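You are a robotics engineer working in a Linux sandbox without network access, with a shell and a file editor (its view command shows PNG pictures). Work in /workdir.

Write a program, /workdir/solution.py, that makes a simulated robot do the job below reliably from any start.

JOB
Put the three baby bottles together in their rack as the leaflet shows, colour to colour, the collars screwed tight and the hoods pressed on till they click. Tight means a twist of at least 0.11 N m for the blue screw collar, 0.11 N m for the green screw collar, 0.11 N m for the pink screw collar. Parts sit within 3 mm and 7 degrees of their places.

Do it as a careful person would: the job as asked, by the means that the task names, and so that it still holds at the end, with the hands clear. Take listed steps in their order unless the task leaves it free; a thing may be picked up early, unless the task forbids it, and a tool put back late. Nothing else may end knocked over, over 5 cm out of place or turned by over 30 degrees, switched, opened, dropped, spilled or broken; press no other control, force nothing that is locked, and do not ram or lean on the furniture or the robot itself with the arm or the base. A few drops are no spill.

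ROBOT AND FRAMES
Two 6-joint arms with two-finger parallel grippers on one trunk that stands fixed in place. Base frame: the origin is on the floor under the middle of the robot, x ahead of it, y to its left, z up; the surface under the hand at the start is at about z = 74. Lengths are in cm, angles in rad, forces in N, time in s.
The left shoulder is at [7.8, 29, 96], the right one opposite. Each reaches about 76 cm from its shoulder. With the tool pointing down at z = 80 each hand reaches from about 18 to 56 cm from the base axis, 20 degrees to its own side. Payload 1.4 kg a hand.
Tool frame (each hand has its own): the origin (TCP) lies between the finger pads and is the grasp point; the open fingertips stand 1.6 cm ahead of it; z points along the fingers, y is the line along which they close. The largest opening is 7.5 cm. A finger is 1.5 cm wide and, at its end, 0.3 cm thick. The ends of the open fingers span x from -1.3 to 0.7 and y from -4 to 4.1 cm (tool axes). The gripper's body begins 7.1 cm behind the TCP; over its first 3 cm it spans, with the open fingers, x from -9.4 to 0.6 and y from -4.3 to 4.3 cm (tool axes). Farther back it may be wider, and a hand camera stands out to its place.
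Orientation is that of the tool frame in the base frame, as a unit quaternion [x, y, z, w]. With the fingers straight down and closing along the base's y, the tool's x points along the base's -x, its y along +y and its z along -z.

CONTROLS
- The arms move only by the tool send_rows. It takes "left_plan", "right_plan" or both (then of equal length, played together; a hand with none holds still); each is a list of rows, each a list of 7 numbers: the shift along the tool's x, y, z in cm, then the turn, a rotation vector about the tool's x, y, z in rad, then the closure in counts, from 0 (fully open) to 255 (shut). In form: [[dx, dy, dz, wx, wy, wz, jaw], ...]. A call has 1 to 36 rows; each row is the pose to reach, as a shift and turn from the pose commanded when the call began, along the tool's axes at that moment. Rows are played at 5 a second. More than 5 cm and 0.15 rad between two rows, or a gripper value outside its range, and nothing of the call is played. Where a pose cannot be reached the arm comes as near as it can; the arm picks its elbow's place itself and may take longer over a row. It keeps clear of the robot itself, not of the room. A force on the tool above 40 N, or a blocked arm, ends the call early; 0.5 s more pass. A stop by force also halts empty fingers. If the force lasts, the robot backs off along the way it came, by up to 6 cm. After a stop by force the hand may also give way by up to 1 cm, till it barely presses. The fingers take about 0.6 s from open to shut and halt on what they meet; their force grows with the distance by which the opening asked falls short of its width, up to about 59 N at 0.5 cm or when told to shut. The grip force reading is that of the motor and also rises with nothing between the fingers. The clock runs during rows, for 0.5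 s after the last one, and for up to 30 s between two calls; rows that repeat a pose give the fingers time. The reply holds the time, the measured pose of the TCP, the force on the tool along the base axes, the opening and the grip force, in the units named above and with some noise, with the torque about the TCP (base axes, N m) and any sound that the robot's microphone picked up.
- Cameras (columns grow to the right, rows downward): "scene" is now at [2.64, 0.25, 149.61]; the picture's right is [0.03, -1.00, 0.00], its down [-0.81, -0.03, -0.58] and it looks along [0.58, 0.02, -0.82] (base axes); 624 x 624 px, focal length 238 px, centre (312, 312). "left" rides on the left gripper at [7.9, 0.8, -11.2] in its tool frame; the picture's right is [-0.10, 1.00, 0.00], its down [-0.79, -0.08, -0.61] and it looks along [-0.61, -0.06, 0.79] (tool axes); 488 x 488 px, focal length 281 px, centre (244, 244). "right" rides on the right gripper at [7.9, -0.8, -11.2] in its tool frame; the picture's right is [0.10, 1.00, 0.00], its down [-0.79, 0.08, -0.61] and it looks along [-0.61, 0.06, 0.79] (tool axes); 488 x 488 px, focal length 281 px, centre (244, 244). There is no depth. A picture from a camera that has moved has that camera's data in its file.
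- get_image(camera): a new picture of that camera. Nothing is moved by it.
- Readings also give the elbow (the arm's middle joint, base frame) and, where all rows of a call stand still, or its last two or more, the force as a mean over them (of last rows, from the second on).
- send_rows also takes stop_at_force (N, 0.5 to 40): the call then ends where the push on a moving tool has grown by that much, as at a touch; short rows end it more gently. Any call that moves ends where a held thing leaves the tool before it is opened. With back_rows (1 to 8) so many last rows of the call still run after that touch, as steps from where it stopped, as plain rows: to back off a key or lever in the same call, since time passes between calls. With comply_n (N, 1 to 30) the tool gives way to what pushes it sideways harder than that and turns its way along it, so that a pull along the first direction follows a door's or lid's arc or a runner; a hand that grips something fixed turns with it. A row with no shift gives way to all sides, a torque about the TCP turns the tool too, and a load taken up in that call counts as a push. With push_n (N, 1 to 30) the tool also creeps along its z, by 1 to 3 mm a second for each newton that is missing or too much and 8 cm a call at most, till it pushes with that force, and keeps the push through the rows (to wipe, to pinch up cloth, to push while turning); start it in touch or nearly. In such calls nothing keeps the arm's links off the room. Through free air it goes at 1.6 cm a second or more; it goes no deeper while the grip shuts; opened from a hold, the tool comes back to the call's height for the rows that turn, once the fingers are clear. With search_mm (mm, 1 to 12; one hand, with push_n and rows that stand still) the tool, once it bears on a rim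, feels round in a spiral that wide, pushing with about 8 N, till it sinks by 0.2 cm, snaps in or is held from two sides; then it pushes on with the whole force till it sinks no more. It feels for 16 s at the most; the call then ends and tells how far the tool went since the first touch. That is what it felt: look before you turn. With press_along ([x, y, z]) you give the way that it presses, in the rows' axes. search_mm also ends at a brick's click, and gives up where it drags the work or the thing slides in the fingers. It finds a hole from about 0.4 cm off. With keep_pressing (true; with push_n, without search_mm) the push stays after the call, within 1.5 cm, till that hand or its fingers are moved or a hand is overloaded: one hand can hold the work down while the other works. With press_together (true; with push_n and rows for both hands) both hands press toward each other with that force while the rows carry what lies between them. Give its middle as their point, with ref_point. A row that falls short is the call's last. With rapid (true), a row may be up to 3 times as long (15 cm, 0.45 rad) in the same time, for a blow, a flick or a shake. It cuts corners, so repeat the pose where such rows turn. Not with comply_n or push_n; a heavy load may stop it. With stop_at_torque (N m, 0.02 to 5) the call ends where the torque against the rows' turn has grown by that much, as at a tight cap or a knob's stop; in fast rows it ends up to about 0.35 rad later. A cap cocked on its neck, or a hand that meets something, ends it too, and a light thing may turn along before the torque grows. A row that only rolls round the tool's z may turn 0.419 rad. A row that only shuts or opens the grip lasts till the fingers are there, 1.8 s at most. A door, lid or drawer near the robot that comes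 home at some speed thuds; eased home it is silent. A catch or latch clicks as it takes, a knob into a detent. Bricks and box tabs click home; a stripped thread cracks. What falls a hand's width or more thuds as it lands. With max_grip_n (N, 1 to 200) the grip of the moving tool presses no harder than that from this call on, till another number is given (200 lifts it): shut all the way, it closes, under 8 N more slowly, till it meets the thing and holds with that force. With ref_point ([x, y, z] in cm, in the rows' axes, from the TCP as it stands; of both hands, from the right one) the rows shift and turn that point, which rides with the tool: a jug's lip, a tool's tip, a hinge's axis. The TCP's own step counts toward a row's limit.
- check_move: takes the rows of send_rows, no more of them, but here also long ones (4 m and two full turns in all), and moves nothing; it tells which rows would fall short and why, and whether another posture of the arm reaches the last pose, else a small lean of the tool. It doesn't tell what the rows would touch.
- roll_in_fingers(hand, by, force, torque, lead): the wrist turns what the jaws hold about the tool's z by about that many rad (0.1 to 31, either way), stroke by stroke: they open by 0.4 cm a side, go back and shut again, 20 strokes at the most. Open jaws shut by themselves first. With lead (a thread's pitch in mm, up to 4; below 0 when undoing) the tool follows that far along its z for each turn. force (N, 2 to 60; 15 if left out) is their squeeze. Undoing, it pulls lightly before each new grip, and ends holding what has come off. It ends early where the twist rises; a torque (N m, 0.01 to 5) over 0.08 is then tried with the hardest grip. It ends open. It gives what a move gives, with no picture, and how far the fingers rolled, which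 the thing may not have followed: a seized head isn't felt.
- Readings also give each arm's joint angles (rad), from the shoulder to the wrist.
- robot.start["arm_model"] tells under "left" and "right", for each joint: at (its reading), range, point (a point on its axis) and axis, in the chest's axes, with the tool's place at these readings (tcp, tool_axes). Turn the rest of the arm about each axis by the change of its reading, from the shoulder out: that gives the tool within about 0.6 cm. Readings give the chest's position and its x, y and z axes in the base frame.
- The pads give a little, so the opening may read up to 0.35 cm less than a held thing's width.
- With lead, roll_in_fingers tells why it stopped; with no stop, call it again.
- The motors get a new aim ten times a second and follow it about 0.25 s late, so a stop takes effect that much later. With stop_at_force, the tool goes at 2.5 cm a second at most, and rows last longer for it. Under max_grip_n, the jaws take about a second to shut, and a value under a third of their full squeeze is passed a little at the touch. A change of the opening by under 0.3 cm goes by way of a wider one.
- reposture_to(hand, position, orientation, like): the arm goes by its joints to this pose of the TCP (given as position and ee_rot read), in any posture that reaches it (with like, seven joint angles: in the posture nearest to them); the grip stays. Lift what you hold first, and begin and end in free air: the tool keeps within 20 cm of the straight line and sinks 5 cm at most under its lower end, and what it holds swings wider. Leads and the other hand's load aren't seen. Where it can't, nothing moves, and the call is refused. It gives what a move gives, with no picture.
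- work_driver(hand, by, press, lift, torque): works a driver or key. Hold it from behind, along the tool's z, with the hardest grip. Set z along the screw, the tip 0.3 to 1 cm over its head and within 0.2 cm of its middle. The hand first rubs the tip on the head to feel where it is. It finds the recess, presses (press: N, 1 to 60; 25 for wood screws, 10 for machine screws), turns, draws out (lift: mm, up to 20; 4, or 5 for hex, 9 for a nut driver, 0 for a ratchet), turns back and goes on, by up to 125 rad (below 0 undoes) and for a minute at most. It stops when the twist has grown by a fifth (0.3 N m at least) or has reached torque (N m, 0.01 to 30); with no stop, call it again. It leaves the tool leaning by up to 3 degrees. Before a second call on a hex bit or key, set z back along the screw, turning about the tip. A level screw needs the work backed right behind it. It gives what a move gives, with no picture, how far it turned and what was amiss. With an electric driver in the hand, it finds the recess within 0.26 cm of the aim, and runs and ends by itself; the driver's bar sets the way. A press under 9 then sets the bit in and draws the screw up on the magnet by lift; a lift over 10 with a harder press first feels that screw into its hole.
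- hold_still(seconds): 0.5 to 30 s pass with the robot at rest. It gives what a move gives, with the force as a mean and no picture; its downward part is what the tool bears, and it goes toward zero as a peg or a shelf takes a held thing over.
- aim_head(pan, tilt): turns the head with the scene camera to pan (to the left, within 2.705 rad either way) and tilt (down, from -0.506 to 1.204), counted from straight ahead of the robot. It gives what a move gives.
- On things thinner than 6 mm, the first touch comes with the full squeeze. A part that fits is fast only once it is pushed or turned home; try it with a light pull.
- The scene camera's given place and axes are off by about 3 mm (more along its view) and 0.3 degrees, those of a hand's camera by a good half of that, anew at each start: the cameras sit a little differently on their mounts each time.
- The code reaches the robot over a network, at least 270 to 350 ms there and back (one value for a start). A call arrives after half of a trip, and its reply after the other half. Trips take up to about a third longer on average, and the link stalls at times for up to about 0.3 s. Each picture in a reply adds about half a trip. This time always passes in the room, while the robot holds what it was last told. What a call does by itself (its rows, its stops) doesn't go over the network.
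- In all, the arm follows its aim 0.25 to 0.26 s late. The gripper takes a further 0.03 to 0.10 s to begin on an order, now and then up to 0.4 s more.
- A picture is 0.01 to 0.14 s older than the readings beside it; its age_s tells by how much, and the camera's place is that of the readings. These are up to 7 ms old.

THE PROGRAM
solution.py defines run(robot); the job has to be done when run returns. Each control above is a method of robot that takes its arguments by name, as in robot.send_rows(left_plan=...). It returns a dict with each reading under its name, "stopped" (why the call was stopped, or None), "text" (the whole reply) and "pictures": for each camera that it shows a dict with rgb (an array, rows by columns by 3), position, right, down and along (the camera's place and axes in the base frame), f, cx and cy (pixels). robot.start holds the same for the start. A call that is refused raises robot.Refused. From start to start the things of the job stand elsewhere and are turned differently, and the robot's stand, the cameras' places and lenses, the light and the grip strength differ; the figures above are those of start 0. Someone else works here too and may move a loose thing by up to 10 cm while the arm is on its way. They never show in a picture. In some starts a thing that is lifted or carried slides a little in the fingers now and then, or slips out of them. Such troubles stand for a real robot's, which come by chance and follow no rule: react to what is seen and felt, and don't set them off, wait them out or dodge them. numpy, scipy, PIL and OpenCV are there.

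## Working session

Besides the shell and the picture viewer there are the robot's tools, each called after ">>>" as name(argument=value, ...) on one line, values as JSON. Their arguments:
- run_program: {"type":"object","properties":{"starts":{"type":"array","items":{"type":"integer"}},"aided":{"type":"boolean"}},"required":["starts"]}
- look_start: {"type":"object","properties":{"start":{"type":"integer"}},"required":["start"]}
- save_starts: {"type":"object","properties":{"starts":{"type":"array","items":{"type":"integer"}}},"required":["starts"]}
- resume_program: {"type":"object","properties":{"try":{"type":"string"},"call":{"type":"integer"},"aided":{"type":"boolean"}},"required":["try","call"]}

Start 0 reads:
time: 0.0
left_position: [30.01, 14.42, 99.19]
left_ee_rot: [0.005, 1.0, -0.005, -0.003]
left_wrist_force: [-0.1, 0.0, -0.2]
left_wrist_torque: [-0.02, 0.01, -0.01]
left_grip_width: 7.48
left_grasp_force: 0.2
left_joint angles: [0.497, 0.199, 0.0, 1.56, 1.382, 1.559, 0.485]
left_elbow: [12.2, 26.49, 121.92]
right_position: [30.65, -12.83, 95.51]
right_ee_rot: [-0.008, 1.0, 0.006, -0.002]
right_wrist_force: [0.7, -0.1, 0.1]
right_wrist_torque: [0.02, -0.02, 0.02]
right_grip_width: 7.51
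right_grasp_force: 0.0
right_joint angles: [0.529, 0.25, 0.0, 1.642, 1.246, 1.559, 0.513]
right_elbow: [13.43, -25.61, 121.5]
chest position: [0.01, 0.0, 96.0]
chest axes: [[1.0, 0.0004, 0.0], [-0.0004, 1.0, 0.0], [0.0, 0.0, 1.0]]
head pan, tilt: [0.035, 0.953]
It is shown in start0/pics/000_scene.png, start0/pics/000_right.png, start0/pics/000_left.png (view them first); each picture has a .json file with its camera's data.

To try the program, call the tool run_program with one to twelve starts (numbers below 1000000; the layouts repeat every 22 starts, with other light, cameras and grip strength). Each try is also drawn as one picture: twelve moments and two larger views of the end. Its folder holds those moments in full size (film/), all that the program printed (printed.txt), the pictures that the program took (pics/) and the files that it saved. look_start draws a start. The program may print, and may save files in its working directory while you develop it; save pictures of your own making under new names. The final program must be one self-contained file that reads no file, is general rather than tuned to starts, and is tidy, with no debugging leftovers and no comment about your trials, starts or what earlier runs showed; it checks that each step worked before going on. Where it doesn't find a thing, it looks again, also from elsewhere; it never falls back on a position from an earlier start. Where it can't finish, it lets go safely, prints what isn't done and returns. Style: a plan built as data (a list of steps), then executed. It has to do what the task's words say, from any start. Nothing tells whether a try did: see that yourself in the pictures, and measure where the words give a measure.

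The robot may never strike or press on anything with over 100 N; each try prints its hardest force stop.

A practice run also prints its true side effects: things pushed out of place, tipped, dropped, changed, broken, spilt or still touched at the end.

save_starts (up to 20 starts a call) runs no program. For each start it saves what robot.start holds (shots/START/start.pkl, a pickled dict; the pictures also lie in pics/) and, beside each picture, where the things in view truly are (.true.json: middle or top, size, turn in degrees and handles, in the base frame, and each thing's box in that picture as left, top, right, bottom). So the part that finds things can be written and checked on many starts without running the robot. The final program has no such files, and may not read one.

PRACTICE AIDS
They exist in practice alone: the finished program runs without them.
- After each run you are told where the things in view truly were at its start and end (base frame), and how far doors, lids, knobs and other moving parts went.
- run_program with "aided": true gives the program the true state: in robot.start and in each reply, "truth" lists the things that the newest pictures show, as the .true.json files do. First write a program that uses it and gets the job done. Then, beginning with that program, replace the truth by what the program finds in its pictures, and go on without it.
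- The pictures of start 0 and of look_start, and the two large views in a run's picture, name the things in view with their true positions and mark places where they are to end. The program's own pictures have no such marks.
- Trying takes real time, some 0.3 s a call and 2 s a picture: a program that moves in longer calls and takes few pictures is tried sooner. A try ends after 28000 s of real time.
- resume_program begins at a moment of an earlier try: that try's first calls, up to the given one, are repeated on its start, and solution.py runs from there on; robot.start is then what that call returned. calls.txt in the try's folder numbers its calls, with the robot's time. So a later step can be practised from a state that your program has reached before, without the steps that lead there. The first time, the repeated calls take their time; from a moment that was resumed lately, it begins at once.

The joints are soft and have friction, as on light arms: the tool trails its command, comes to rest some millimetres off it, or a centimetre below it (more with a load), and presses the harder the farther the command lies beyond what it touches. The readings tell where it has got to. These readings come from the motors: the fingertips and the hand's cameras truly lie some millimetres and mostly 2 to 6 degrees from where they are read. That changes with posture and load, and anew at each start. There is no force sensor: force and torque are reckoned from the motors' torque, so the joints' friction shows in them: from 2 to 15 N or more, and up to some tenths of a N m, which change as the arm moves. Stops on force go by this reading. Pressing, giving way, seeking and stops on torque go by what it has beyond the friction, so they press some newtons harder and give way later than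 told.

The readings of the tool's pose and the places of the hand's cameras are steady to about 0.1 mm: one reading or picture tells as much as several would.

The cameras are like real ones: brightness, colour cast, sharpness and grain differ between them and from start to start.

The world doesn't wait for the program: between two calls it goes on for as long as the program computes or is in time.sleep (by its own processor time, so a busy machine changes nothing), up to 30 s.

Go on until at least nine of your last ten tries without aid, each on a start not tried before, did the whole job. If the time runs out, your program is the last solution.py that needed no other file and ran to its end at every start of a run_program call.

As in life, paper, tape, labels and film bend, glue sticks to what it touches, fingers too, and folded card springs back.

```bash
cd /workdir; ls -laR . | head -50; cat start0/pics/*.json; nproc; free -g; python3 -V; pip list 2>/dev/null
```

```text
.:
total 16
drwxr-xr-x  4 agent agent 4096 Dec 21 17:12 .
drwxr-xr-x 22 root  root  4096 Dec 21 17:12 ..
drwxr-xr-x  2 agent agent 4096 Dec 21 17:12 pics
drwxr-xr-x  3 agent agent 4096 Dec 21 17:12 start0

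./pics:
total 8
drwxr-xr-x 2 agent agent 4096 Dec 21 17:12 .
drwxr-xr-x 4 agent agent 4096 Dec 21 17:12 ..

./start0:
total 12
drwxr-xr-x 3 agent agent 4096 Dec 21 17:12 .
drwxr-xr-x 4 agent agent 4096 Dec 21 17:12 ..
drwxr-xr-x 2 agent agent 4096 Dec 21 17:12 pics

./start0/pics:
total 1076
drwxr-xr-x 2 agent agent   4096 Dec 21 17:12 .
drwxr-xr-x 3 agent agent   4096 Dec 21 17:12 ..
-rw-r--r-- 1 agent agent    197 Jan  1  1970 000_left.json
-rw-r--r-- 1 agent agent 324985 Jan  1  1970 000_left.png
-rw-r--r-- 1 agent agent    194 Jan  1  1970 000_right.json
-rw-r--r-- 1 agent agent 297845 Jan  1  1970 000_right.png
-rw-r--r-- 1 agent agent    193 Jan  1  1970 000_scene.json
-rw-r--r-- 1 agent agent 450743 Jan  1  1970 000_scene.png
{"position": [22.11, 15.39, 110.55], "right": [0.1082, 0.9941, -0.012], "down": [0.7898, -0.0786, 0.6083], "along": [0.6037, -0.0753, -0.7937], "f": 280.8, "cx": 244.0, "cy": 244.0, "age_s": 0.029}{"position": [22.7, -13.88, 106.71], "right": [-0.113, 0.9935, 0.0128], "down": [0.7883, 0.0817, 0.6098], "along": [0.6048, 0.079, -0.7925], "f": 280.8, "cx": 244.0, "cy": 244.0, "age_s": 0.016}{"position": [2.64, 0.25, 149.61], "right": [0.0348, -0.9994, 0.0], "down": [-0.8146, -0.0284, -0.5794], "along": [0.579, 0.0202, -0.8151], "f": 237.5, "cx": 312.0, "cy": 312.0, "age_s": 0.023}2
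               total        used        free      shared  buff/cache   available
Mem:               3           0           3           0           0           3
Swap:              0           0           0
Python 3.13.15
```

View /workdir/start0/pics/000_scene.png

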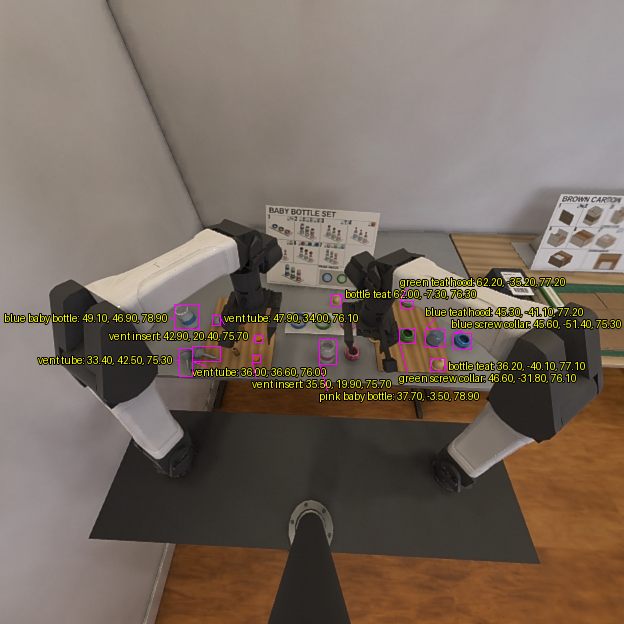

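View /workdir/start0/pics/000_right.png

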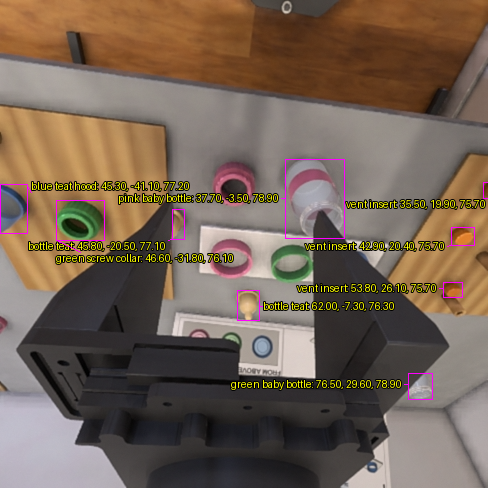

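View /workdir/start0/pics/000_left.png

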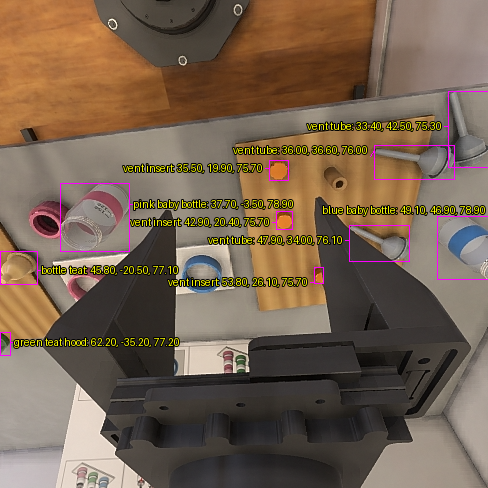

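>>> save_starts(starts=[0,1,2,3,4,5,6,7,8,9,10,11,12,13,14,15,16,17,18,19])

```text
shots/0: start.pkl, pics/000_scene.true.json, pics/000_right.true.json, pics/000_left.true.json
shots/1: start.pkl, pics/000_scene.true.json, pics/000_right.true.json, pics/000_left.true.json
shots/2: start.pkl, pics/000_scene.true.json, pics/000_right.true.json, pics/000_left.true.json
shots/3: start.pkl, pics/000_scene.true.json, pics/000_right.true.json, pics/000_left.true.json
shots/4: start.pkl, pics/000_scene.true.json, pics/000_right.true.json, pics/000_left.true.json
shots/5: start.pkl, pics/000_scene.true.json, pics/000_right.true.json, pics/000_left.true.json
shots/6: start.pkl, pics/000_scene.true.json, pics/000_right.true.json, pics/000_left.true.json
shots/7: start.pkl, pics/000_scene.true.json, pics/000_right.true.json, pics/000_left.true.json
shots/8: start.pkl, pics/000_scene.true.json, pics/000_right.true.json, pics/000_left.true.json
shots/9: start.pkl, pics/000_scene.true.json, pics/000_right.true.json, pics/000_left.true.json
shots/10: start.pkl, pics/000_scene.true.json, pics/000_right.true.json, pics/000_left.true.json
shots/11: start.pkl, pics/000_scene.true.json, pics/000_right.true.json, pics/000_left.true.json
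shots/12: start.pkl, pics/000_scene.true.json, pics/000_right.true.json, pics/000_left.true.json
shots/13: start.pkl, pics/000_scene.true.json, pics/000_right.true.json, pics/000_left.true.json
shots/14: start.pkl, pics/000_scene.true.json, pics/000_right.true.json, pics/000_left.true.json
shots/15: start.pkl, pics/000_scene.true.json, pics/000_right.true.json, pics/000_left.true.json
shots/16: start.pkl, pics/000_scene.true.json, pics/000_right.true.json, pics/000_left.true.json
shots/17: start.pkl, pics/000_scene.true.json, pics/000_right.true.json, pics/000_left.true.json
shots/18: start.pkl, pics/000_scene.true.json, pics/000_right.true.json, pics/000_left.true.json
shots/19: start.pkl, pics/000_scene.true.json, pics/000_right.true.json, pics/000_left.true.json
```

>>> look_start(start=1)

```text
time: 0.0
left_position: [28.39, 42.99, 101.04]
left_ee_rot: [-0.006, 1.0, 0.001, -0.005]
left_wrist_force: [-0.1, -0.3, 1.2]
left_wrist_torque: [0.02, -0.02, 0.04]
left_grip_width: 7.48
left_grasp_force: 0.1
left_joint angles: [-0.45, 0.112, 0.0, 1.588, 1.45, 1.576, -0.438]
left_elbow: [10.81, 32.04, 122.4]
right_position: [31.4, -23.68, 95.44]
right_ee_rot: [-0.003, 1.0, 0.008, -0.001]
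right_wrist_force: [0.0, -0.2, -0.1]
right_wrist_torque: [0.01, -0.01, 0.02]
right_grip_width: 7.52
right_grasp_force: 0.0
right_joint angles: [0.202, 0.127, 0.0, 1.792, 1.22, 1.555, 0.195]
right_elbow: [11.22, -28.8, 122.1]
chest position: [-0.01, -0.01, 96.02]
chest axes: [[1.0, 0.0, 0.0], [0.0, 1.0, 0.0], [0.0, 0.0, 1.0]]
head pan, tilt: [-0.105, 1.134]
pictures: runs/002_start1/pics/000_scene.png, runs/002_start1/pics/000_right.png, runs/002_start1/pics/000_left.png
```

```bash
cd /workdir; ls shots/0 shots/0/pics; cat shots/0/pics/000_scene.true.json; echo; python3 -c "
import pickle
s=pickle.load(open('shots/0/start.pkl','rb'))
for k,v in s.items():
    if k=='pictures':
        for c,p in v.items(): print(c,{a:(b if a!='rgb' else b.shape) for a,b in p.items()})
    else: print(k,':',v)
"; python3 -c "import cv2,scipy,numpy,PIL;print(cv2.__version__,scipy.__version__,numpy.__version__,PIL.__version__)"; python3 -c "import matplotlib" ; python3 -c "import torch"; python3 -c "import sklearn"; which gcc g++ cc
```

```text
shots/0:
pics
start.pkl

shots/0/pics:
000_left.json
000_left.png
000_left.true.json
000_right.json
000_right.png
000_right.true.json
000_scene.json
000_scene.png
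000_scene.true.json
{"time_s": 0.0, "things": [{"name": "blue baby bottle", "centre": [49.1, 46.9, 78.9], "size": [5.1, 5.1, 9.8], "yaw": -101.0, "tilt": 0, "foot_top_z": [74.0, 83.8], "box": [174, 304, 199, 329]}, {"name": "vent tube", "centre": [47.9, 34.0, 76.1], "size": [4.1, 4.1, 9.0], "yaw": 148.0, "tilt": 78, "foot_top_z": [72.8, 79.3], "box": [212, 315, 220, 325]}, {"name": "vent insert", "centre": [42.9, 20.4, 75.7], "size": [2.3, 2.3, 1.8], "yaw": 146.0, "tilt": 0, "foot_top_z": [74.8, 76.6], "box": [255, 335, 262, 342]}, {"name": "bottle teat", "centre": [45.8, -20.5, 77.1], "size": [4.1, 4.1, 4.7], "yaw": -33.0, "tilt": 0, "foot_top_z": [74.8, 79.5]}, {"name": "green baby bottle", "centre": [76.5, 29.6, 78.9], "size": [5.1, 5.1, 9.8], "yaw": -33.0, "tilt": 0, "foot_top_z": [74.0, 83.8]}, {"name": "vent tube", "centre": [36.0, 36.6, 76.0], "size": [4.1, 4.1, 9.0], "yaw": 159.0, "tilt": 79, "foot_top_z": [72.4, 79.6], "box": [192, 346, 220, 361]}, {"name": "vent insert", "centre": [35.5, 19.9, 75.7], "size": [2.3, 2.3, 1.8], "yaw": 39.0, "tilt": 0, "foot_top_z": [74.8, 76.6], "box": [252, 355, 260, 362]}, {"name": "bottle teat", "centre": [36.2, -40.1, 77.1], "size": [4.1, 4.1, 4.7], "yaw": 78.0, "tilt": 0, "foot_top_z": [74.8, 79.5], "box": [430, 358, 444, 371]}, {"name": "pink baby bottle", "centre": [37.7, -3.5, 78.9], "size": [5.1, 5.1, 9.8], "yaw": -147.0, "tilt": 0, "foot_top_z": [74.0, 83.8], "box": [319, 339, 336, 364]}, {"name": "vent tube", "centre": [33.4, 42.5, 75.3], "size": [4.1, 4.1, 9.0], "yaw": 111.0, "tilt": 78, "foot_top_z": [72.0, 78.5], "box": [179, 348, 192, 376]}, {"name": "vent insert", "centre": [53.8, 26.1, 75.7], "size": [2.3, 2.3, 1.8], "yaw": 56.0, "tilt": 0, "foot_top_z": [74.8, 76.6]}, {"name": "bottle teat", "centre": [62.0, -7.3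, 76.3], "size": [4.1, 4.1, 4.7], "yaw": 125.0, "tilt": 0, "foot_top_z": [74.0, 78.7], "box": [331, 294, 341, 306]}, {"name": "blue screw collar", "centre": [45.6, -51.4, 75.3], "size": [5.1, 5.1, 2.6], "yaw": 6.0, "tilt": 0, "foot_top_z": [74.0, 76.6], "box": [453, 333, 471, 349]}, {"name": "blue teat hood", "centre": [45.3, -41.1, 77.2], "size": [5.0, 5.0, 4.8], "yaw": -123.0, "tilt": 0, "foot_top_z": [74.8, 79.6], "box": [425, 329, 444, 347]}, {"name": "green screw collar", "centre": [46.6, -31.8, 76.1], "size": [5.1, 5.1, 2.6], "yaw": 138.0, "tilt": 0, "foot_top_z": [74.8, 77.4], "box": [399, 328, 415, 343]}, {"name": "green teat hood", "centre": [62.2, -35.2, 77.2], "size": [5.0, 5.0, 4.8], "yaw": -79.0, "tilt": 0, "foot_top_z": [74.8, 79.6], "box": [400, 301, 413, 308]}]}
stopped : None
text : time: 0.0
left_position: [30.01, 14.42, 99.19]
left_ee_rot: [0.005, 1.0, -0.005, -0.003]
left_wrist_force: [-0.1, 0.0, -0.2]
left_wrist_torque: [-0.02, 0.01, -0.01]
left_grip_width: 7.48
left_grasp_force: 0.2
left_joint angles: [0.497, 0.199, 0.0, 1.56, 1.382, 1.559, 0.485]
left_elbow: [12.2, 26.49, 121.92]
right_position: [30.65, -12.83, 95.51]
right_ee_rot: [-0.008, 1.0, 0.006, -0.002]
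right_wrist_force: [0.7, -0.1, 0.1]
right_wrist_torque: [0.02, -0.02, 0.02]
right_grip_width: 7.51
right_grasp_force: 0.0
right_joint angles: [0.529, 0.25, 0.0, 1.642, 1.246, 1.559, 0.513]
right_elbow: [13.43, -25.61, 121.5]
chest position: [0.01, 0.0, 96.0]
chest axes: [[1.0, 0.0004, 0.0], [-0.0004, 1.0, 0.0], [0.0, 0.0, 1.0]]
head pan, tilt: [0.035, 0.953]
time : 0.0
left_position : [30.01, 14.42, 99.19]
left_ee_rot : [0.005, 1.0, -0.005, -0.003]
left_wrist_force : [-0.1, 0.0, -0.2]
left_wrist_torque : [-0.02, 0.01, -0.01]
left_grip_width : 7.48
left_grasp_force : 0.2
left_joint angles : [0.497, 0.199, 0.0, 1.56, 1.382, 1.559, 0.485]
left_elbow : [12.2, 26.49, 121.92]
right_position : [30.65, -12.83, 95.51]
right_ee_rot : [-0.008, 1.0, 0.006, -0.002]
right_wrist_force : [0.7, -0.1, 0.1]
right_wrist_torque : [0.02, -0.02, 0.02]
right_grip_width : 7.51
right_grasp_force : 0.0
right_joint angles : [0.529, 0.25, 0.0, 1.642, 1.246, 1.559, 0.513]
right_elbow : [13.43, -25.61, 121.5]
chest position : [0.01, 0.0, 96.0]
chest axes : [[1.0, 0.0004, 0.0], [-0.0004, 1.0, 0.0], [0.0, 0.0, 1.0]]
head pan, tilt : [0.035, 0.953]
scene {'position': array([  2.64,   0.25, 149.61]), 'right': array([ 0.0348, -0.9994,  0.    ]), 'down': array([-0.8146, -0.0284, -0.5794]), 'along': array([ 0.579 ,  0.0202, -0.8151]), 'f': 237.5, 'cx': 312.0, 'cy': 312.0, 'age_s': 0.023, 'rgb': (624, 624, 3)}
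right {'position': array([ 22.7 , -13.88, 106.71]), 'right': array([-0.113 ,  0.9935,  0.0128]), 'down': array([0.7883, 0.0817, 0.6098]), 'along': array([ 0.6048,  0.079 , -0.7925]), 'f': 280.8, 'cx': 244.0, 'cy': 244.0, 'age_s': 0.016, 'rgb': (488, 488, 3)}
left {'position': array([ 22.11,  15.39, 110.55]), 'right': array([ 0.1082,  0.9941, -0.012 ]), 'down': array([ 0.7898, -0.0786,  0.6083]), 'along': array([ 0.6037, -0.0753, -0.7937]), 'f': 280.8, 'cx': 244.0, 'cy': 244.0, 'age_s': 0.029, 'rgb': (488, 488, 3)}
arm_model : {'left': {'at': [0.4969, 0.19879, 0.0, 1.55963, 1.38213, 1.55875, 0.48607], 'range': [[-2.58309, 3.01942], [-1.53589, 2.05949], [0.0, 0.0], [0.03491, 3.05433], [-1.53589, 1.53589], [0.03491, 3.10669], [-2.05949, 2.05949]], 'point': [[6.0, 30.0, -4.09], [7.76, 29.04, 0.0], [7.76, 29.04, 0.0], [12.34, 26.56, 25.88], [34.48, 14.55, 27.21], [37.96, 12.67, 19.81], [34.47, 14.51, 16.28]], 'axis': [[0.0, 0.0, -1.0], [0.4767, 0.879, 0.0], [0.0, 0.0, 0.0], [0.4767, 0.879, 0.0], [0.4767, 0.879, 0.0], [0.879, -0.4767, 0.0011], [0.0047, 0.011, 0.9999]], 'slides': [False, False, False, False, False, False, False], 'tcp': [30.01, 14.41, 3.2], 'tool_axes': [[-0.9999, 0.011, 0.0046], [0.0109, 0.9999, -0.0111], [-0.0047, -0.011, -0.9999]]}, 'right': {'at': [0.52901, 0.25028, 0.0, 1.64235, 1.24564, 1.5584, 0.5133], 'range': [[-2.58309, 3.01942], [-1.53589, 2.05949], [0.0, 0.0], [0.03491, 3.05433], [-1.53589, 1.53589], [0.03491, 3.10669], [-2.05949, 2.05949]], 'point': [[6.0, -30.0, -4.09], [7.73, -28.99, 0.0], [7.73, -28.99, 0.0], [13.37, -25.69, 25.58], [35.07, -13.0, 23.52], [38.51, -11.0, 16.13], [35.09, -12.95, 12.59]], 'axis': [[0.0, 0.0, 1.0], [-0.5046, 0.8633, 0.0], [0.0, 0.0, 0.0], [-0.5046, 0.8633, 0.0], [-0.5046, 0.8633, 0.0], [-0.8633, -0.5046, -0.0034], [-0.0033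, 0.0124, -0.9999]], 'slides': [False, False, False, False, False, False, False], 'tcp': [30.64, -12.86, -0.49], 'tool_axes': [[-0.9999, -0.0156, 0.0031], [-0.0156, 0.9998, 0.0124], [-0.0033, 0.0124, -0.9999]]}}
4.12.0 1.16.1 2.3.5 12.3.0Traceback (most recent call last):
  File "<string>", line 1, in <module>
    import matplotlib
ModuleNotFoundError: No module named 'matplotlib'
Traceback (most recent call last):
  File "<string>", line 1, in <module>
    import torch
ModuleNotFoundError: No module named 'torch'
Traceback (most recent call last):
  File "<string>", line 1, in <module>
    import sklearn
ModuleNotFoundError: No module named 'sklearn'
which: no gcc in (/usr/local/sbin:/usr/local/bin:/usr/sbin:/usr/bin:/sbin:/bin)
which: no g++ in (/usr/local/sbin:/usr/local/bin:/usr/sbin:/usr/bin:/sbin:/bin)
which: no cc in (/usr/local/sbin:/usr/local/bin:/usr/sbin:/usr/bin:/sbin:/bin)
```

View /workdir/runs/002_start1/pics/000_scene.png

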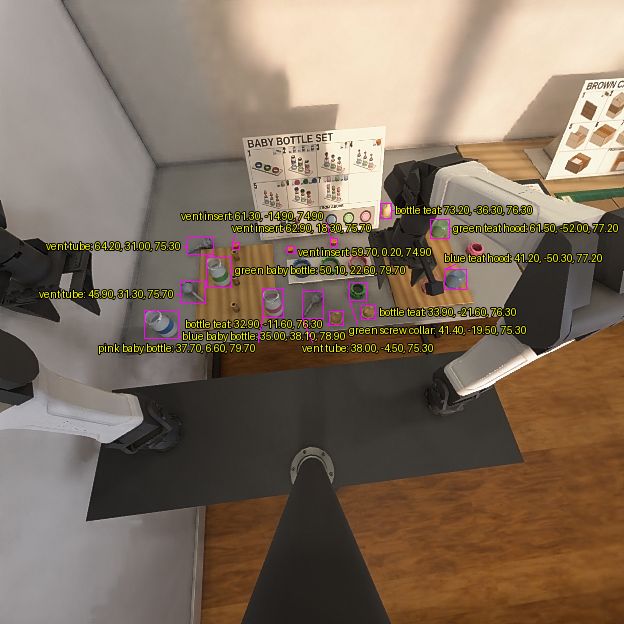

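```bash
cd /workdir; mkdir -p tmp; cat > crop.py <<'E'
import sys,cv2
f,x0,y0,x1,y1,s=sys.argv[1],*map(int,sys.argv[2:7])
im=cv2.imread(f)[y0:y1,x0:x1]
cv2.imwrite(sys.argv[7] if len(sys.argv)>7 else 'tmp/c.png',cv2.resize(im,None,fx=s,fy=s,interpolation=cv2.INTER_CUBIC))
E
python3 crop.py shots/1/pics/000_scene.png 120 110 510 360 4 tmp/a.png
python3 - <<'E'
import json,glob
for s in range(20):
    d={}
    for c in ['scene','left','right']:
        for t in json.load(open(f'/workdir/shots/{s}/pics/000_{c}.true.json'))['things']:
            d[(t['name'],tuple(t['centre']))]=t
    print('start',s,len(d))
    for k in sorted(d):
        t=d[k];print('   ',k[0],k[1],t['yaw'],t['tilt'],[x for x in t if x not in('name','centre','size','yaw','tilt','foot_top_z','box')])
E
```

```text
start 0 16
    blue baby bottle (49.1, 46.9, 78.9) -101.0 0 []
    blue screw collar (45.6, -51.4, 75.3) 6.0 0 []
    blue teat hood (45.3, -41.1, 77.2) -123.0 0 []
    bottle teat (36.2, -40.1, 77.1) 78.0 0 []
    bottle teat (45.8, -20.5, 77.1) -33.0 0 []
    bottle teat (62.0, -7.3, 76.3) 125.0 0 []
    green baby bottle (76.5, 29.6, 78.9) -33.0 0 []
    green screw collar (46.6, -31.8, 76.1) 138.0 0 []
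    green teat hood (62.2, -35.2, 77.2) -79.0 0 []
    pink baby bottle (37.7, -3.5, 78.9) -147.0 0 []
    vent insert (35.5, 19.9, 75.7) 39.0 0 []
    vent insert (42.9, 20.4, 75.7) 146.0 0 []
    vent insert (53.8, 26.1, 75.7) 56.0 0 []
    vent tube (33.4, 42.5, 75.3) 111.0 78 []
    vent tube (36.0, 36.6, 76.0) 159.0 79 []
    vent tube (47.9, 34.0, 76.1) 148.0 78 []
start 1 16
    blue baby bottle (35.0, 38.1, 78.9) -171.0 0 []
    blue screw collar (52.7, -34.5, 76.1) 53.0 0 []
    blue teat hood (41.2, -50.3, 77.2) -79.0 0 []
    bottle teat (32.9, -11.6, 76.3) 18.0 0 []
    bottle teat (33.9, -21.6, 76.3) 132.0 0 []
    bottle teat (73.2, -36.3, 76.3) 74.0 0 []
    green baby bottle (50.1, 22.6, 79.7) 150.0 0 []
    green screw collar (41.4, -19.5, 75.3) -5.0 0 []
    green teat hood (61.5, -52.0, 77.2) 135.0 0 []
    pink baby bottle (37.7, 6.6, 79.7) 5.0 0 []
    vent insert (59.7, 0.2, 74.9) 106.0 0 []
    vent insert (61.3, -14.9, 74.9) 49.0 0 []
    vent insert (62.9, 18.3, 75.7) -136.0 0 []
    vent tube (38.0, -4.5, 75.3) 52.0 78 []
    vent tube (45.9, 31.3, 75.7) 135.0 84 []
    vent tube (64.2, 31.0, 75.3) 21.0 78 []
start 2 16
    blue baby bottle (33.5, 28.1, 79.7) -83.0 0 []
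    blue screw collar (49.5, -31.6, 76.1) 52.0 0 []
    blue teat hood (47.7, -22.7, 77.2) -73.0 0 []
    bottle teat (32.9, -1.2, 76.3) -36.0 0 []
    bottle teat (36.8, -15.4, 76.3) 115.0 0 []
    bottle teat (74.4, -44.9, 76.3) -144.0 0 []
    green baby bottle (44.1, 22.9, 79.7) 26.0 0 []
    green screw collar (42.1, -30.2, 76.1) 2.0 0 []
    green teat hood (79.0, -35.0, 76.4) 105.0 0 []
    pink baby bottle (55.3, 36.5, 79.7) -159.0 0 []
    vent insert (38.2, -8.8, 74.9) 93.0 0 []
    vent insert (50.6, 20.3, 75.7) -75.0 0 []
    vent insert (59.7, 48.9, 74.9) 147.0 0 []
    vent tube (35.6, 37.3, 75.9) -81.0 81 []
    vent tube (40.3, 9.0, 75.3) -8.0 78 []
    vent tube (60.2, 27.5, 76.1) 23.0 78 []
start 3 16
    blue baby bottle (57.0, 6.1, 78.9) 0.0 0 []
    blue screw collar (60.6, -41.9, 75.7) 72.0 10 []
    blue teat hood (51.9, -47.4, 77.2) 27.0 0 []
    bottle teat (27.0, -30.8, 76.8) 144.0 16 []
    bottle teat (30.2, -7.4, 76.3) 20.0 0 []
    bottle teat (50.6, -39.3, 77.1) 133.0 0 []
    green baby bottle (44.9, 41.3, 78.9) 50.0 0 []
    green screw collar (37.2, -36.2, 76.1) -65.0 0 []
    green teat hood (56.6, -19.1, 76.4) -52.0 0 []
    pink baby bottle (29.2, 12.0, 79.7) 164.0 0 []
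    vent insert (37.6, -1.0, 74.9) 62.0 0 []
    vent insert (38.0, 43.4, 74.9) 99.0 0 []
    vent insert (52.9, 11.6, 75.7) 168.0 0 []
    vent tube (35.0, 28.7, 76.1) -42.0 78 []
    vent tube (37.2, 15.1, 76.1) 12.0 78 []
    vent tube (43.5, 31.3, 76.1) 134.0 78 []
start 4 16
    blue baby bottle (37.3, 41.9, 79.7) 110.0 0 []
    blue screw collar (61.9, -47.4, 75.3) -83.0 0 []
    blue teat hood (52.5, -24.4, 77.2) -3.0 0 []
    bottle teat (29.3, -11.3, 76.7) 102.0 13 []
    bottle teat (54.1, -15.8, 77.1) 160.0 0 []
    bottle teat (56.3, 5.2, 76.3) -23.0 0 []
    green baby bottle (29.1, 40.4, 79.7) -159.0 0 []
    green screw collar (35.8, -26.3, 76.1) 94.0 0 []
    green teat hood (39.9, -33.6, 77.2) 105.0 0 []
    pink baby bottle (66.2, 42.9, 78.9) -110.0 0 []
    vent insert (28.7, 8.4, 74.9) 113.0 0 []
    vent insert (38.0, 50.3, 74.9) -17.0 0 []
    vent insert (50.2, 54.9, 74.9) 37.0 0 []
    vent tube (30.1, 25.6, 75.7) -100.0 84 []
    vent tube (34.4, 18.0, 75.7) -152.0 72 []
    vent tube (43.4, 28.6, 76.1) -46.0 78 []
start 5 16
    blue baby bottle (78.3, 26.2, 78.9) 21.0 0 []
    blue screw collar (46.5, -36.4, 76.1) 21.0 0 []
    blue teat hood (53.0, -51.9, 76.8) -105.0 12 []
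    bottle teat (31.5, -37.1, 76.8) 69.0 13 []
    bottle teat (32.7, -51.8, 76.7) -96.0 14 []
    bottle teat (45.0, -27.3, 77.1) 149.0 0 []
    green baby bottle (59.9, 45.5, 78.9) 74.0 0 []
    green screw collar (57.6, -39.3, 76.1) 176.0 0 []
    green teat hood (74.4, -54.1, 76.4) -105.0 0 []
    pink baby bottle (47.5, 49.3, 78.9) 110.0 0 []
    vent insert (31.2, 16.6, 74.9) -35.0 0 []
    vent insert (43.2, -5.3, 74.9) -65.0 0 []
    vent insert (44.3, 14.3, 75.7) -45.0 0 []
    vent tube (38.4, 9.7, 75.7) -52.0 84 []
    vent tube (55.1, 11.5, 75.7) 127.0 72 []
    vent tube (65.5, 38.0, 75.3) -4.0 78 []
start 6 16
    blue baby bottle (28.9, -0.3, 78.9) 140.0 0 []
    blue screw collar (68.7, -42.3, 75.3) -5.0 0 []
    blue teat hood (57.5, -32.4, 76.4) -46.0 0 []
    bottle teat (42.8, -33.1, 77.1) 59.0 0 []
    bottle teat (42.9, -40.6, 77.1) 152.0 0 []
    bottle teat (50.9, -8.1, 76.3) 89.0 0 []
    green baby bottle (49.8, 24.7, 79.7) 145.0 0 []
    green screw collar (30.9, -31.8, 76.1) 23.0 0 []
    green teat hood (52.1, -48.0, 76.4) -87.0 0 []
    pink baby bottle (32.1, 35.4, 79.7) 86.0 0 []
    pink screw collar (31.2, -10.5, 75.3) 105.0 0 []
    vent insert (21.2, 35.5, 74.9) 146.0 0 []
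    vent insert (34.8, 24.3, 75.7) -77.0 0 []
    vent tube (21.6, 25.0, 75.7) 132.0 84 []
    vent tube (26.1, 42.1, 75.7) -172.0 84 []
    vent tube (35.4, 9.7, 75.3) -13.0 78 []
start 7 16
    blue baby bottle (46.8, 35.3, 79.7) -40.0 0 []
    blue screw collar (45.4, -45.8, 75.9) 6.0 15 []
    blue teat hood (54.0, -24.8, 77.2) 153.0 0 []
    bottle teat (36.8, -12.7, 76.3) -11.0 0 []
    bottle teat (38.2, -5.5, 76.3) -87.0 0 []
    bottle teat (68.7, -56.6, 76.3) 19.0 0 []
    green baby bottle (71.6, 36.4, 76.5) -85.0 90 []
    green screw collar (78.7, -45.1, 75.3) -97.0 0 []
    green teat hood (38.6, -30.2, 77.2) 151.0 0 []
    pink baby bottle (52.4, 18.0, 79.7) 157.0 0 []
    vent insert (31.5, -1.2, 74.9) -134.0 0 []
    vent insert (43.9, 16.3, 75.7) -34.0 0 []
    vent insert (62.3, 44.6, 74.9) 82.0 180 []
    vent tube (34.0, 22.7, 75.7) 139.0 72 []
    vent tube (37.3, 3.5, 75.3) 165.0 78 []
    vent tube (59.4, 14.8, 75.7) 12.0 84 []
start 8 16
    blue baby bottle (41.1, 51.2, 79.7) 47.0 0 []
    blue screw collar (48.6, -49.8, 75.3) 0.0 0 []
    blue teat hood (46.6, -40.6, 76.4) -141.0 0 []
    bottle teat (39.5, 10.9, 76.3) 167.0 0 []
    bottle teat (42.5, -28.7, 77.1) 44.0 0 []
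    bottle teat (51.4, -22.4, 77.1) 172.0 0 []
    green baby bottle (61.8, 21.9, 78.9) 100.0 0 []
    green screw collar (31.9, -18.2, 75.8) 62.0 12 []
    green teat hood (40.5, -8.8, 76.9) -2.0 13 []
    pink baby bottle (47.9, 31.8, 79.7) -77.0 0 []
    pink screw collar (41.6, 2.9, 75.3) 177.0 0 []
    vent insert (35.6, 17.9, 74.9) -32.0 0 []
    vent insert (42.2, 21.0, 74.9) 97.0 0 []
    vent tube (30.4, 35.9, 75.3) 1.0 78 []
    vent tube (40.1, 31.9, 76.1) -81.0 78 []
    vent tube (63.3, 38.2, 75.7) -26.0 72 []
start 9 16
    blue baby bottle (77.1, 18.5, 78.9) -32.0 0 []
    blue screw collar (40.6, -65.2, 75.3) 28.0 0 []
    blue teat hood (41.3, -53.4, 77.2) 176.0 0 []
    bottle teat (42.4, -38.0, 77.1) -54.0 0 []
    bottle teat (60.5, -26.1, 76.3) 10.0 0 []
    green baby bottle (58.3, 2.2, 79.7) 3.0 0 []
    green screw collar (32.5, -23.5, 75.3) 13.0 0 []
    pink baby bottle (34.5, -5.7, 78.9) -159.0 0 []
    pink screw collar (33.3, -32.0, 75.3) -53.0 0 []
    pink teat hood (41.3, -27.5, 76.4) -174.0 0 []
    vent insert (38.5, 1.1, 75.7) 158.0 0 []
    vent insert (52.0, 2.2, 75.7) -74.0 0 []
    vent insert (66.7, 31.7, 74.9) 60.0 0 []
    vent tube (36.9, -15.5, 75.3) -131.0 78 []
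    vent tube (44.7, 27.2, 75.6) 134.0 84 []
    vent tube (60.7, -13.5, 75.3) -21.0 78 []
start 10 16
    blue baby bottle (56.3, 46.7, 78.9) -44.0 0 []
    blue screw collar (55.6, -50.2, 75.3) -72.0 0 []
    blue teat hood (49.0, -34.4, 77.2) -3.0 0 []
    bottle teat (25.4, -12.9, 76.3) 53.0 0 []
    bottle teat (28.0, -33.0, 77.1) -121.0 0 []
    bottle teat (60.8, -31.7, 76.3) -71.0 0 []
    green baby bottle (49.8, 19.9, 79.7) 12.0 0 []
    green screw collar (30.7, -5.0, 75.3) 155.0 0 []
    green teat hood (48.0, -25.1, 77.2) -7.0 0 []
    pink baby bottle (28.6, 31.5, 79.7) -105.0 0 []
    pink screw collar (42.7, -48.8, 75.3) -86.0 0 []
    vent insert (29.3, 3.2, 74.9) 11.0 0 []
    vent insert (43.1, 23.4, 75.7) 99.0 0 []
    vent insert (62.9, 30.7, 74.9) -14.0 0 []
    vent tube (26.2, 21.3, 76.0) -65.0 79 []
    vent tube (28.0, 10.4, 75.3) 171.0 78 []
start 11 16
    blue baby bottle (67.0, 19.2, 76.5) -93.0 90 []
    blue screw collar (35.9, -33.1, 76.1) -1.0 0 []
    blue teat hood (34.7, -19.7, 76.4) -169.0 0 []
    bottle teat (36.5, -44.1, 77.1) -137.0 0 []
    bottle teat (45.6, -48.0, 77.1) 104.0 0 []
    bottle teat (45.8, -59.3, 76.3) -92.0 0 []
    green baby bottle (58.1, -3.4, 78.9) -114.0 0 []
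    green screw collar (54.8, -63.5, 75.3) 33.0 0 []
    green teat hood (37.2, -58.6, 76.4) 106.0 0 []
    pink baby bottle (50.8, 10.5, 79.7) 100.0 0 []
    pink screw collar (59.6, -45.6, 75.9) 56.0 14 []
    vent insert (28.9, 35.1, 74.9) 169.0 180 []
    vent insert (50.6, 27.8, 75.7) 120.0 0 []
    vent tube (32.4, -11.1, 75.3) 105.0 78 []
    vent tube (33.8, 22.2, 76.1) -126.0 78 []
    vent tube (58.9, 34.5, 75.3) -88.0 78 []
start 12 16
    blue baby bottle (71.4, 20.9, 76.5) -92.0 90 []
    blue screw collar (58.5, -42.9, 76.1) -85.0 0 []
    blue teat hood (57.0, -55.2, 77.2) 169.0 0 []
    bottle teat (32.8, -58.3, 76.8) 77.0 15 []
    bottle teat (34.9, -39.6, 77.1) 77.0 0 []
    green screw collar (41.0, -50.5, 76.1) -73.0 0 []
    green teat hood (64.3, -64.2, 76.4) 59.0 0 []
    pink baby bottle (47.5, 39.7, 78.9) -179.0 0 []
    pink screw collar (48.7, -54.4, 76.1) 176.0 0 []
    pink teat hood (32.8, -26.3, 76.4) 121.0 0 []
    vent insert (33.5, -2.1, 74.9) -10.0 0 []
    vent insert (37.6, -9.8, 74.9) -7.0 0 []
    vent insert (39.4, -26.6, 74.9) -99.0 0 []
    vent tube (42.4, -8.1, 75.3) 176.0 78 []
    vent tube (44.6, 7.9, 76.1) -48.0 78 []
    vent tube (68.3, 9.7, 75.3) -172.0 78 []
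start 13 16
    blue baby bottle (49.5, 19.0, 79.7) 10.0 0 []
    blue screw collar (54.6, -29.6, 76.1) 172.0 0 []
    blue teat hood (35.5, -39.9, 77.2) -33.0 0 []
    bottle teat (47.8, -47.1, 76.7) -92.0 12 []
    bottle teat (63.0, 2.3, 76.3) -161.0 0 []
    bottle teat (64.5, -28.0, 76.9) -143.0 20 []
    green baby bottle (44.6, 48.7, 78.9) -168.0 0 []
    green screw collar (31.2, -17.3, 75.3) 169.0 0 []
    green teat hood (65.5, -45.3, 76.8) -122.0 10 []
    pink baby bottle (40.2, 7.1, 78.9) -61.0 0 []
    vent insert (31.2, 12.9, 74.9) 161.0 0 []
    vent insert (40.2, -9.0, 74.9) 11.0 0 []
    vent insert (60.9, 35.3, 75.7) 101.0 0 []
    vent tube (42.7, 28.4, 76.1) -26.0 78 []
    vent tube (59.3, 40.0, 75.7) 155.0 84 []
    vent tube (60.1, 13.9, 75.7) 32.0 84 []
start 14 16
    blue baby bottle (36.8, 34.4, 79.7) -129.0 0 []
    blue screw collar (28.8, -51.7, 75.7) 63.0 10 []
    blue teat hood (72.5, -39.3, 76.4) 7.0 0 []
    bottle teat (29.2, -6.5, 76.3) 26.0 0 []
    bottle teat (36.5, -15.2, 76.3) -112.0 0 []
    bottle teat (40.7, -56.8, 76.3) -25.0 0 []
    green baby bottle (61.5, 48.5, 78.9) -89.0 0 []
    green screw collar (46.3, -45.3, 76.1) -125.0 0 []
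    green teat hood (56.4, -47.5, 77.2) 110.0 0 []
    pink baby bottle (33.9, 3.5, 78.9) 64.0 0 []
    vent insert (37.1, 13.7, 75.7) -13.0 0 []
    vent insert (53.5, 46.1, 74.9) 89.0 0 []
    vent insert (53.9, -4.8, 74.9) 144.0 0 []
    vent tube (56.1, 29.3, 76.1) -24.0 78 []
    vent tube (57.6, 4.3, 75.8) -72.0 87 []
    vent tube (60.5, 17.6, 75.7) -108.0 72 []
start 15 16
    blue baby bottle (42.9, 41.3, 78.9) 114.0 0 []
    blue screw collar (60.9, -27.7, 76.1) -76.0 0 []
    bottle board (48.4, 23.3, 76.4) -90.0 0 []
    bottle rack (51.2, -7.2, 75.4) -90.0 0 []
    bottle teat (37.7, -8.4, 76.3) 178.0 0 []
    bottle teat (40.5, -18.2, 76.3) -163.0 0 []
    green baby bottle (71.7, 27.5, 76.5) -99.0 90 []
    pink baby bottle (57.8, 40.4, 78.9) 52.0 0 []
    pink screw collar (50.2, -30.7, 76.1) -61.0 0 []
    pink teat hood (38.0, -42.3, 77.2) -120.0 0 []
    vent insert (40.6, 26.2, 75.7) -88.0 0 []
    vent insert (44.1, 9.9, 74.9) -95.0 0 []
    vent insert (50.8, 17.1, 75.7) 176.0 0 []
    vent tube (32.4, 24.9, 75.7) -22.0 84 []
    vent tube (34.2, -0.5, 75.3) 52.0 78 []
    vent tube (53.0, 23.9, 76.1) -5.0 78 []
start 16 16
    blue baby bottle (34.1, 36.4, 79.7) 8.0 0 []
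    blue screw collar (52.9, -16.6, 76.1) -161.0 0 []
    blue teat hood (28.5, -42.1, 76.8) 15.0 10 []
    bottle teat (35.7, -37.1, 77.1) 82.0 0 []
    bottle teat (54.3, -47.5, 76.3) -131.0 0 []
    bottle teat (65.6, -25.4, 76.3) -156.0 0 []
    green baby bottle (56.6, 41.8, 79.7) 80.0 0 []
    green screw collar (32.5, -6.9, 75.3) -101.0 0 []
    green teat hood (27.7, -33.9, 77.0) -163.0 17 []
    pink baby bottle (36.2, 10.6, 78.9) 87.0 0 []
    vent insert (24.3, 25.6, 74.9) 26.0 0 []
    vent insert (29.8, 8.1, 74.9) 3.0 0 []
    vent insert (61.9, 53.5, 74.9) -2.0 0 []
    vent tube (30.1, 43.9, 75.6) 165.0 84 []
    vent tube (47.8, 47.4, 75.3) -92.0 78 []
    vent tube (52.2, 24.0, 76.1) -33.0 78 []
start 17 16
    blue baby bottle (28.5, 26.9, 79.7) -75.0 0 []
    blue screw collar (67.8, -49.5, 75.3) -22.0 0 []
    blue teat hood (31.3, -55.0, 76.4) 149.0 0 []
    bottle teat (29.3, -31.7, 77.1) 156.0 0 []
    bottle teat (49.8, -43.0, 77.1) 78.0 0 []
    bottle teat (54.4, -58.2, 76.3) 141.0 0 []
    green baby bottle (69.5, 49.1, 78.9) -89.0 0 []
    green screw collar (33.8, -41.1, 76.1) 86.0 0 []
    green teat hood (53.6, -31.9, 77.2) 152.0 0 []
    pink baby bottle (33.2, 41.3, 76.5) 0.0 90 []
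    vent insert (38.5, 14.2, 75.7) -53.0 0 []
    vent insert (44.7, 16.1, 75.7) -168.0 0 []
    vent insert (54.8, 39.5, 74.9) -149.0 0 []
    vent tube (25.1, -3.6, 74.8) 112.0 70 []
    vent tube (33.3, 15.4, 76.1) -4.0 78 []
    vent tube (47.4, 22.6, 76.1) 17.0 78 []
start 18 16
    blue baby bottle (46.1, 29.8, 79.7) -45.0 0 []
    blue screw collar (48.4, -25.8, 76.1) 16.0 0 []
    blue teat hood (50.2, -37.8, 77.2) -147.0 0 []
    bottle teat (35.5, -42.1, 76.7) -81.0 12 []
    bottle teat (50.0, -50.1, 76.3) -82.0 0 []
    bottle teat (55.8, -17.7, 77.1) -67.0 0 []
    green baby bottle (58.7, 28.8, 79.7) -1.0 0 []
    green screw collar (32.2, -27.7, 75.9) 156.0 13 []
    green teat hood (80.7, -20.8, 76.4) 12.0 0 []
    pink baby bottle (53.7, 57.4, 78.9) 4.0 0 []
    vent insert (32.9, 5.1, 74.9) 16.0 0 []
    vent insert (37.9, -6.6, 74.9) -165.0 0 []
    vent insert (38.1, 3.0, 74.9) 180.0 0 []
    vent tube (35.2, 37.2, 76.1) 170.0 78 []
    vent tube (37.1, 21.5, 75.7) 20.0 84 []
    vent tube (52.9, 20.2, 76.1) -173.0 78 []
start 19 16
    blue baby bottle (40.2, 12.3, 78.9) 145.0 0 []
    blue screw collar (56.1, -37.8, 76.1) -115.0 0 []
    blue teat hood (79.2, -38.6, 76.4) 152.0 0 []
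    bottle teat (37.4, -9.4, 76.3) -110.0 0 []
    bottle teat (59.7, -4.6, 76.3) -10.0 0 []
    bottle teat (61.1, 3.5, 76.3) -32.0 0 []
    green baby bottle (54.4, 43.6, 79.7) 24.0 0 []
    green screw collar (34.6, -19.6, 76.1) -42.0 0 []
    green teat hood (48.4, -18.0, 77.2) -30.0 0 []
    pink baby bottle (52.1, 52.4, 78.9) -30.0 0 []
    vent insert (42.8, 19.8, 74.9) 76.0 0 []
    vent insert (61.4, 12.8, 74.9) -46.0 0 []
    vent insert (68.9, 58.6, 74.9) -170.0 0 []
    vent tube (33.5, 42.2, 75.7) -37.0 84 []
    vent tube (39.3, 6.4, 75.3) 15.0 78 []
    vent tube (48.3, 20.4, 76.1) 168.0 78 []
```

View /workdir/tmp/a.png

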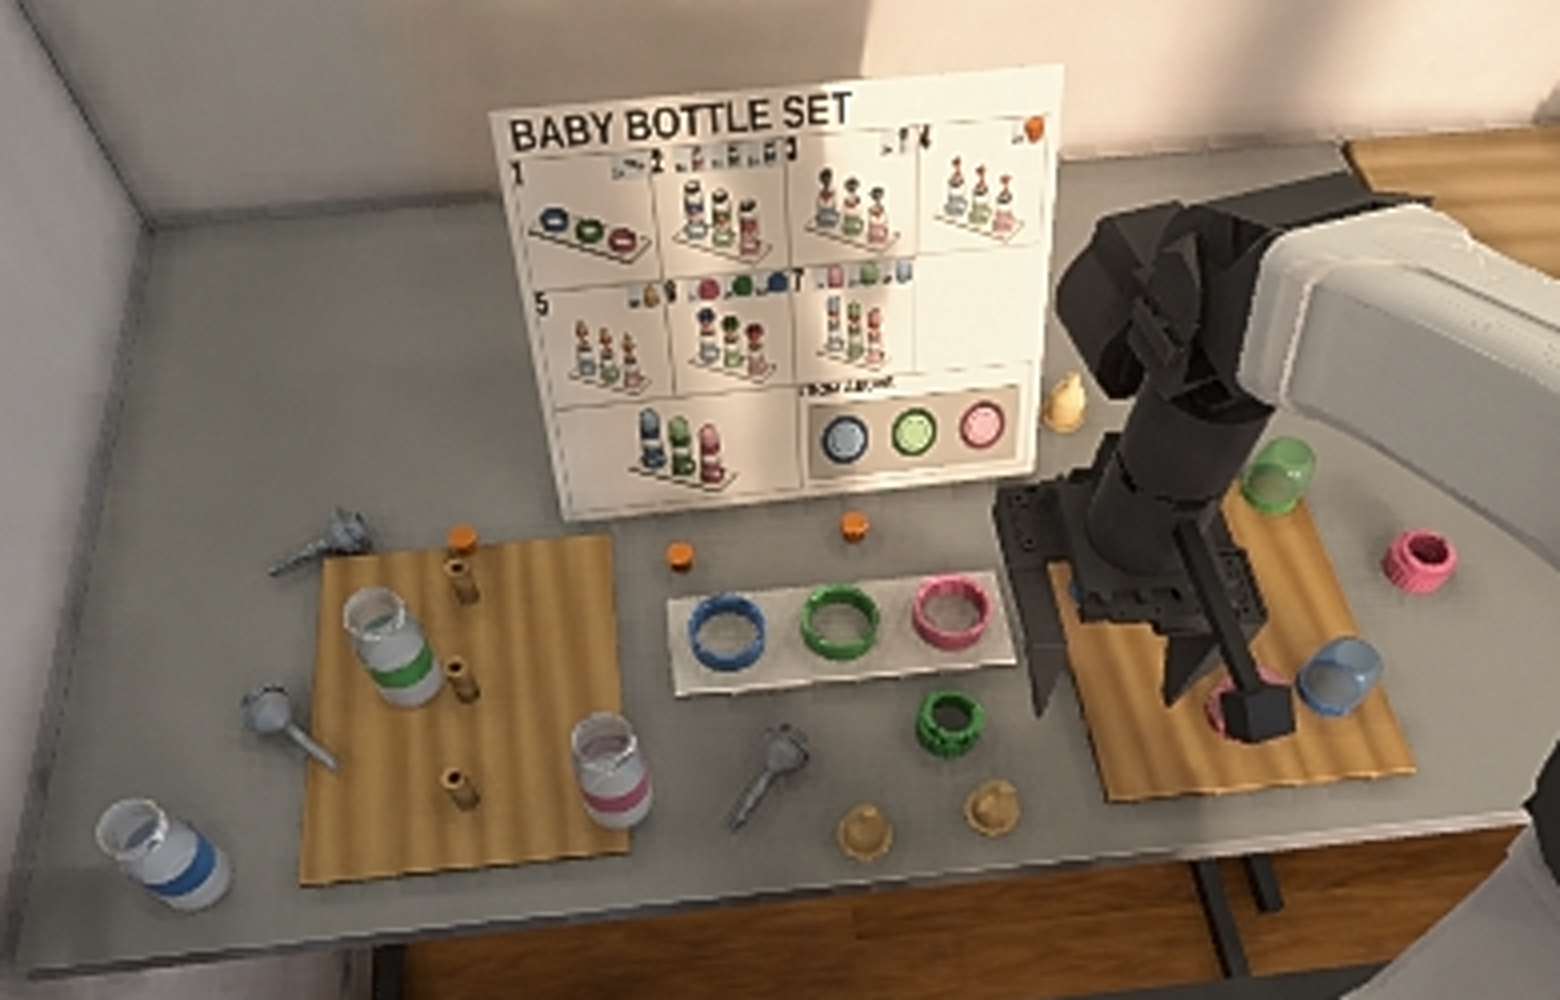

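>>> save_starts(starts=[20,21,22,23,24,25])

```text
shots/20: start.pkl, pics/000_scene.true.json, pics/000_right.true.json, pics/000_left.true.json
shots/21: start.pkl, pics/000_scene.true.json, pics/000_right.true.json, pics/000_left.true.json
shots/22: start.pkl, pics/000_scene.true.json, pics/000_right.true.json, pics/000_left.true.json
shots/23: start.pkl, pics/000_scene.true.json, pics/000_right.true.json, pics/000_left.true.json
shots/24: start.pkl, pics/000_scene.true.json, pics/000_right.true.json, pics/000_left.true.json
shots/25: start.pkl, pics/000_scene.true.json, pics/000_right.true.json, pics/000_left.true.json
```

```bash
cd /workdir; python3 - <<'E'
import cv2,numpy as np,pickle
def top(p,z=74,x0=10,x1=95,y0=-80,y1=75,s=5):
    ys=np.arange(y1,y0,-1/s);xs=np.arange(x1,x0,-1/s)
    Y,X=np.meshgrid(ys,xs)
    P=np.stack([X,Y,np.full_like(X,z)],-1)-p['position']
    d=P@p['along'];u=p['cx']+p['f']*(P@p['right'])/d;v=p['cy']+p['f']*(P@p['down'])/d
    return cv2.remap(p['rgb'][...,::-1],u.astype('f4'),v.astype('f4'),cv2.INTER_CUBIC)
ims=[]
for s in range(20):
    st=pickle.load(open(f'shots/{s}/start.pkl','rb'))
    im=top(st['pictures']['scene']).copy();cv2.putText(im,str(s),(5,25),0,1,(0,0,255),2);ims.append(im)
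for k in range(0,20,6):
    a=ims[k:k+6]
    while len(a)<6:a.append(ims[0]*0)
    cv2.imwrite(f'tmp/m{k//6}.png',np.vstack([np.hstack(a[i:i+2]) for i in (0,2,4)]))
E
```

```text
(no output)
```

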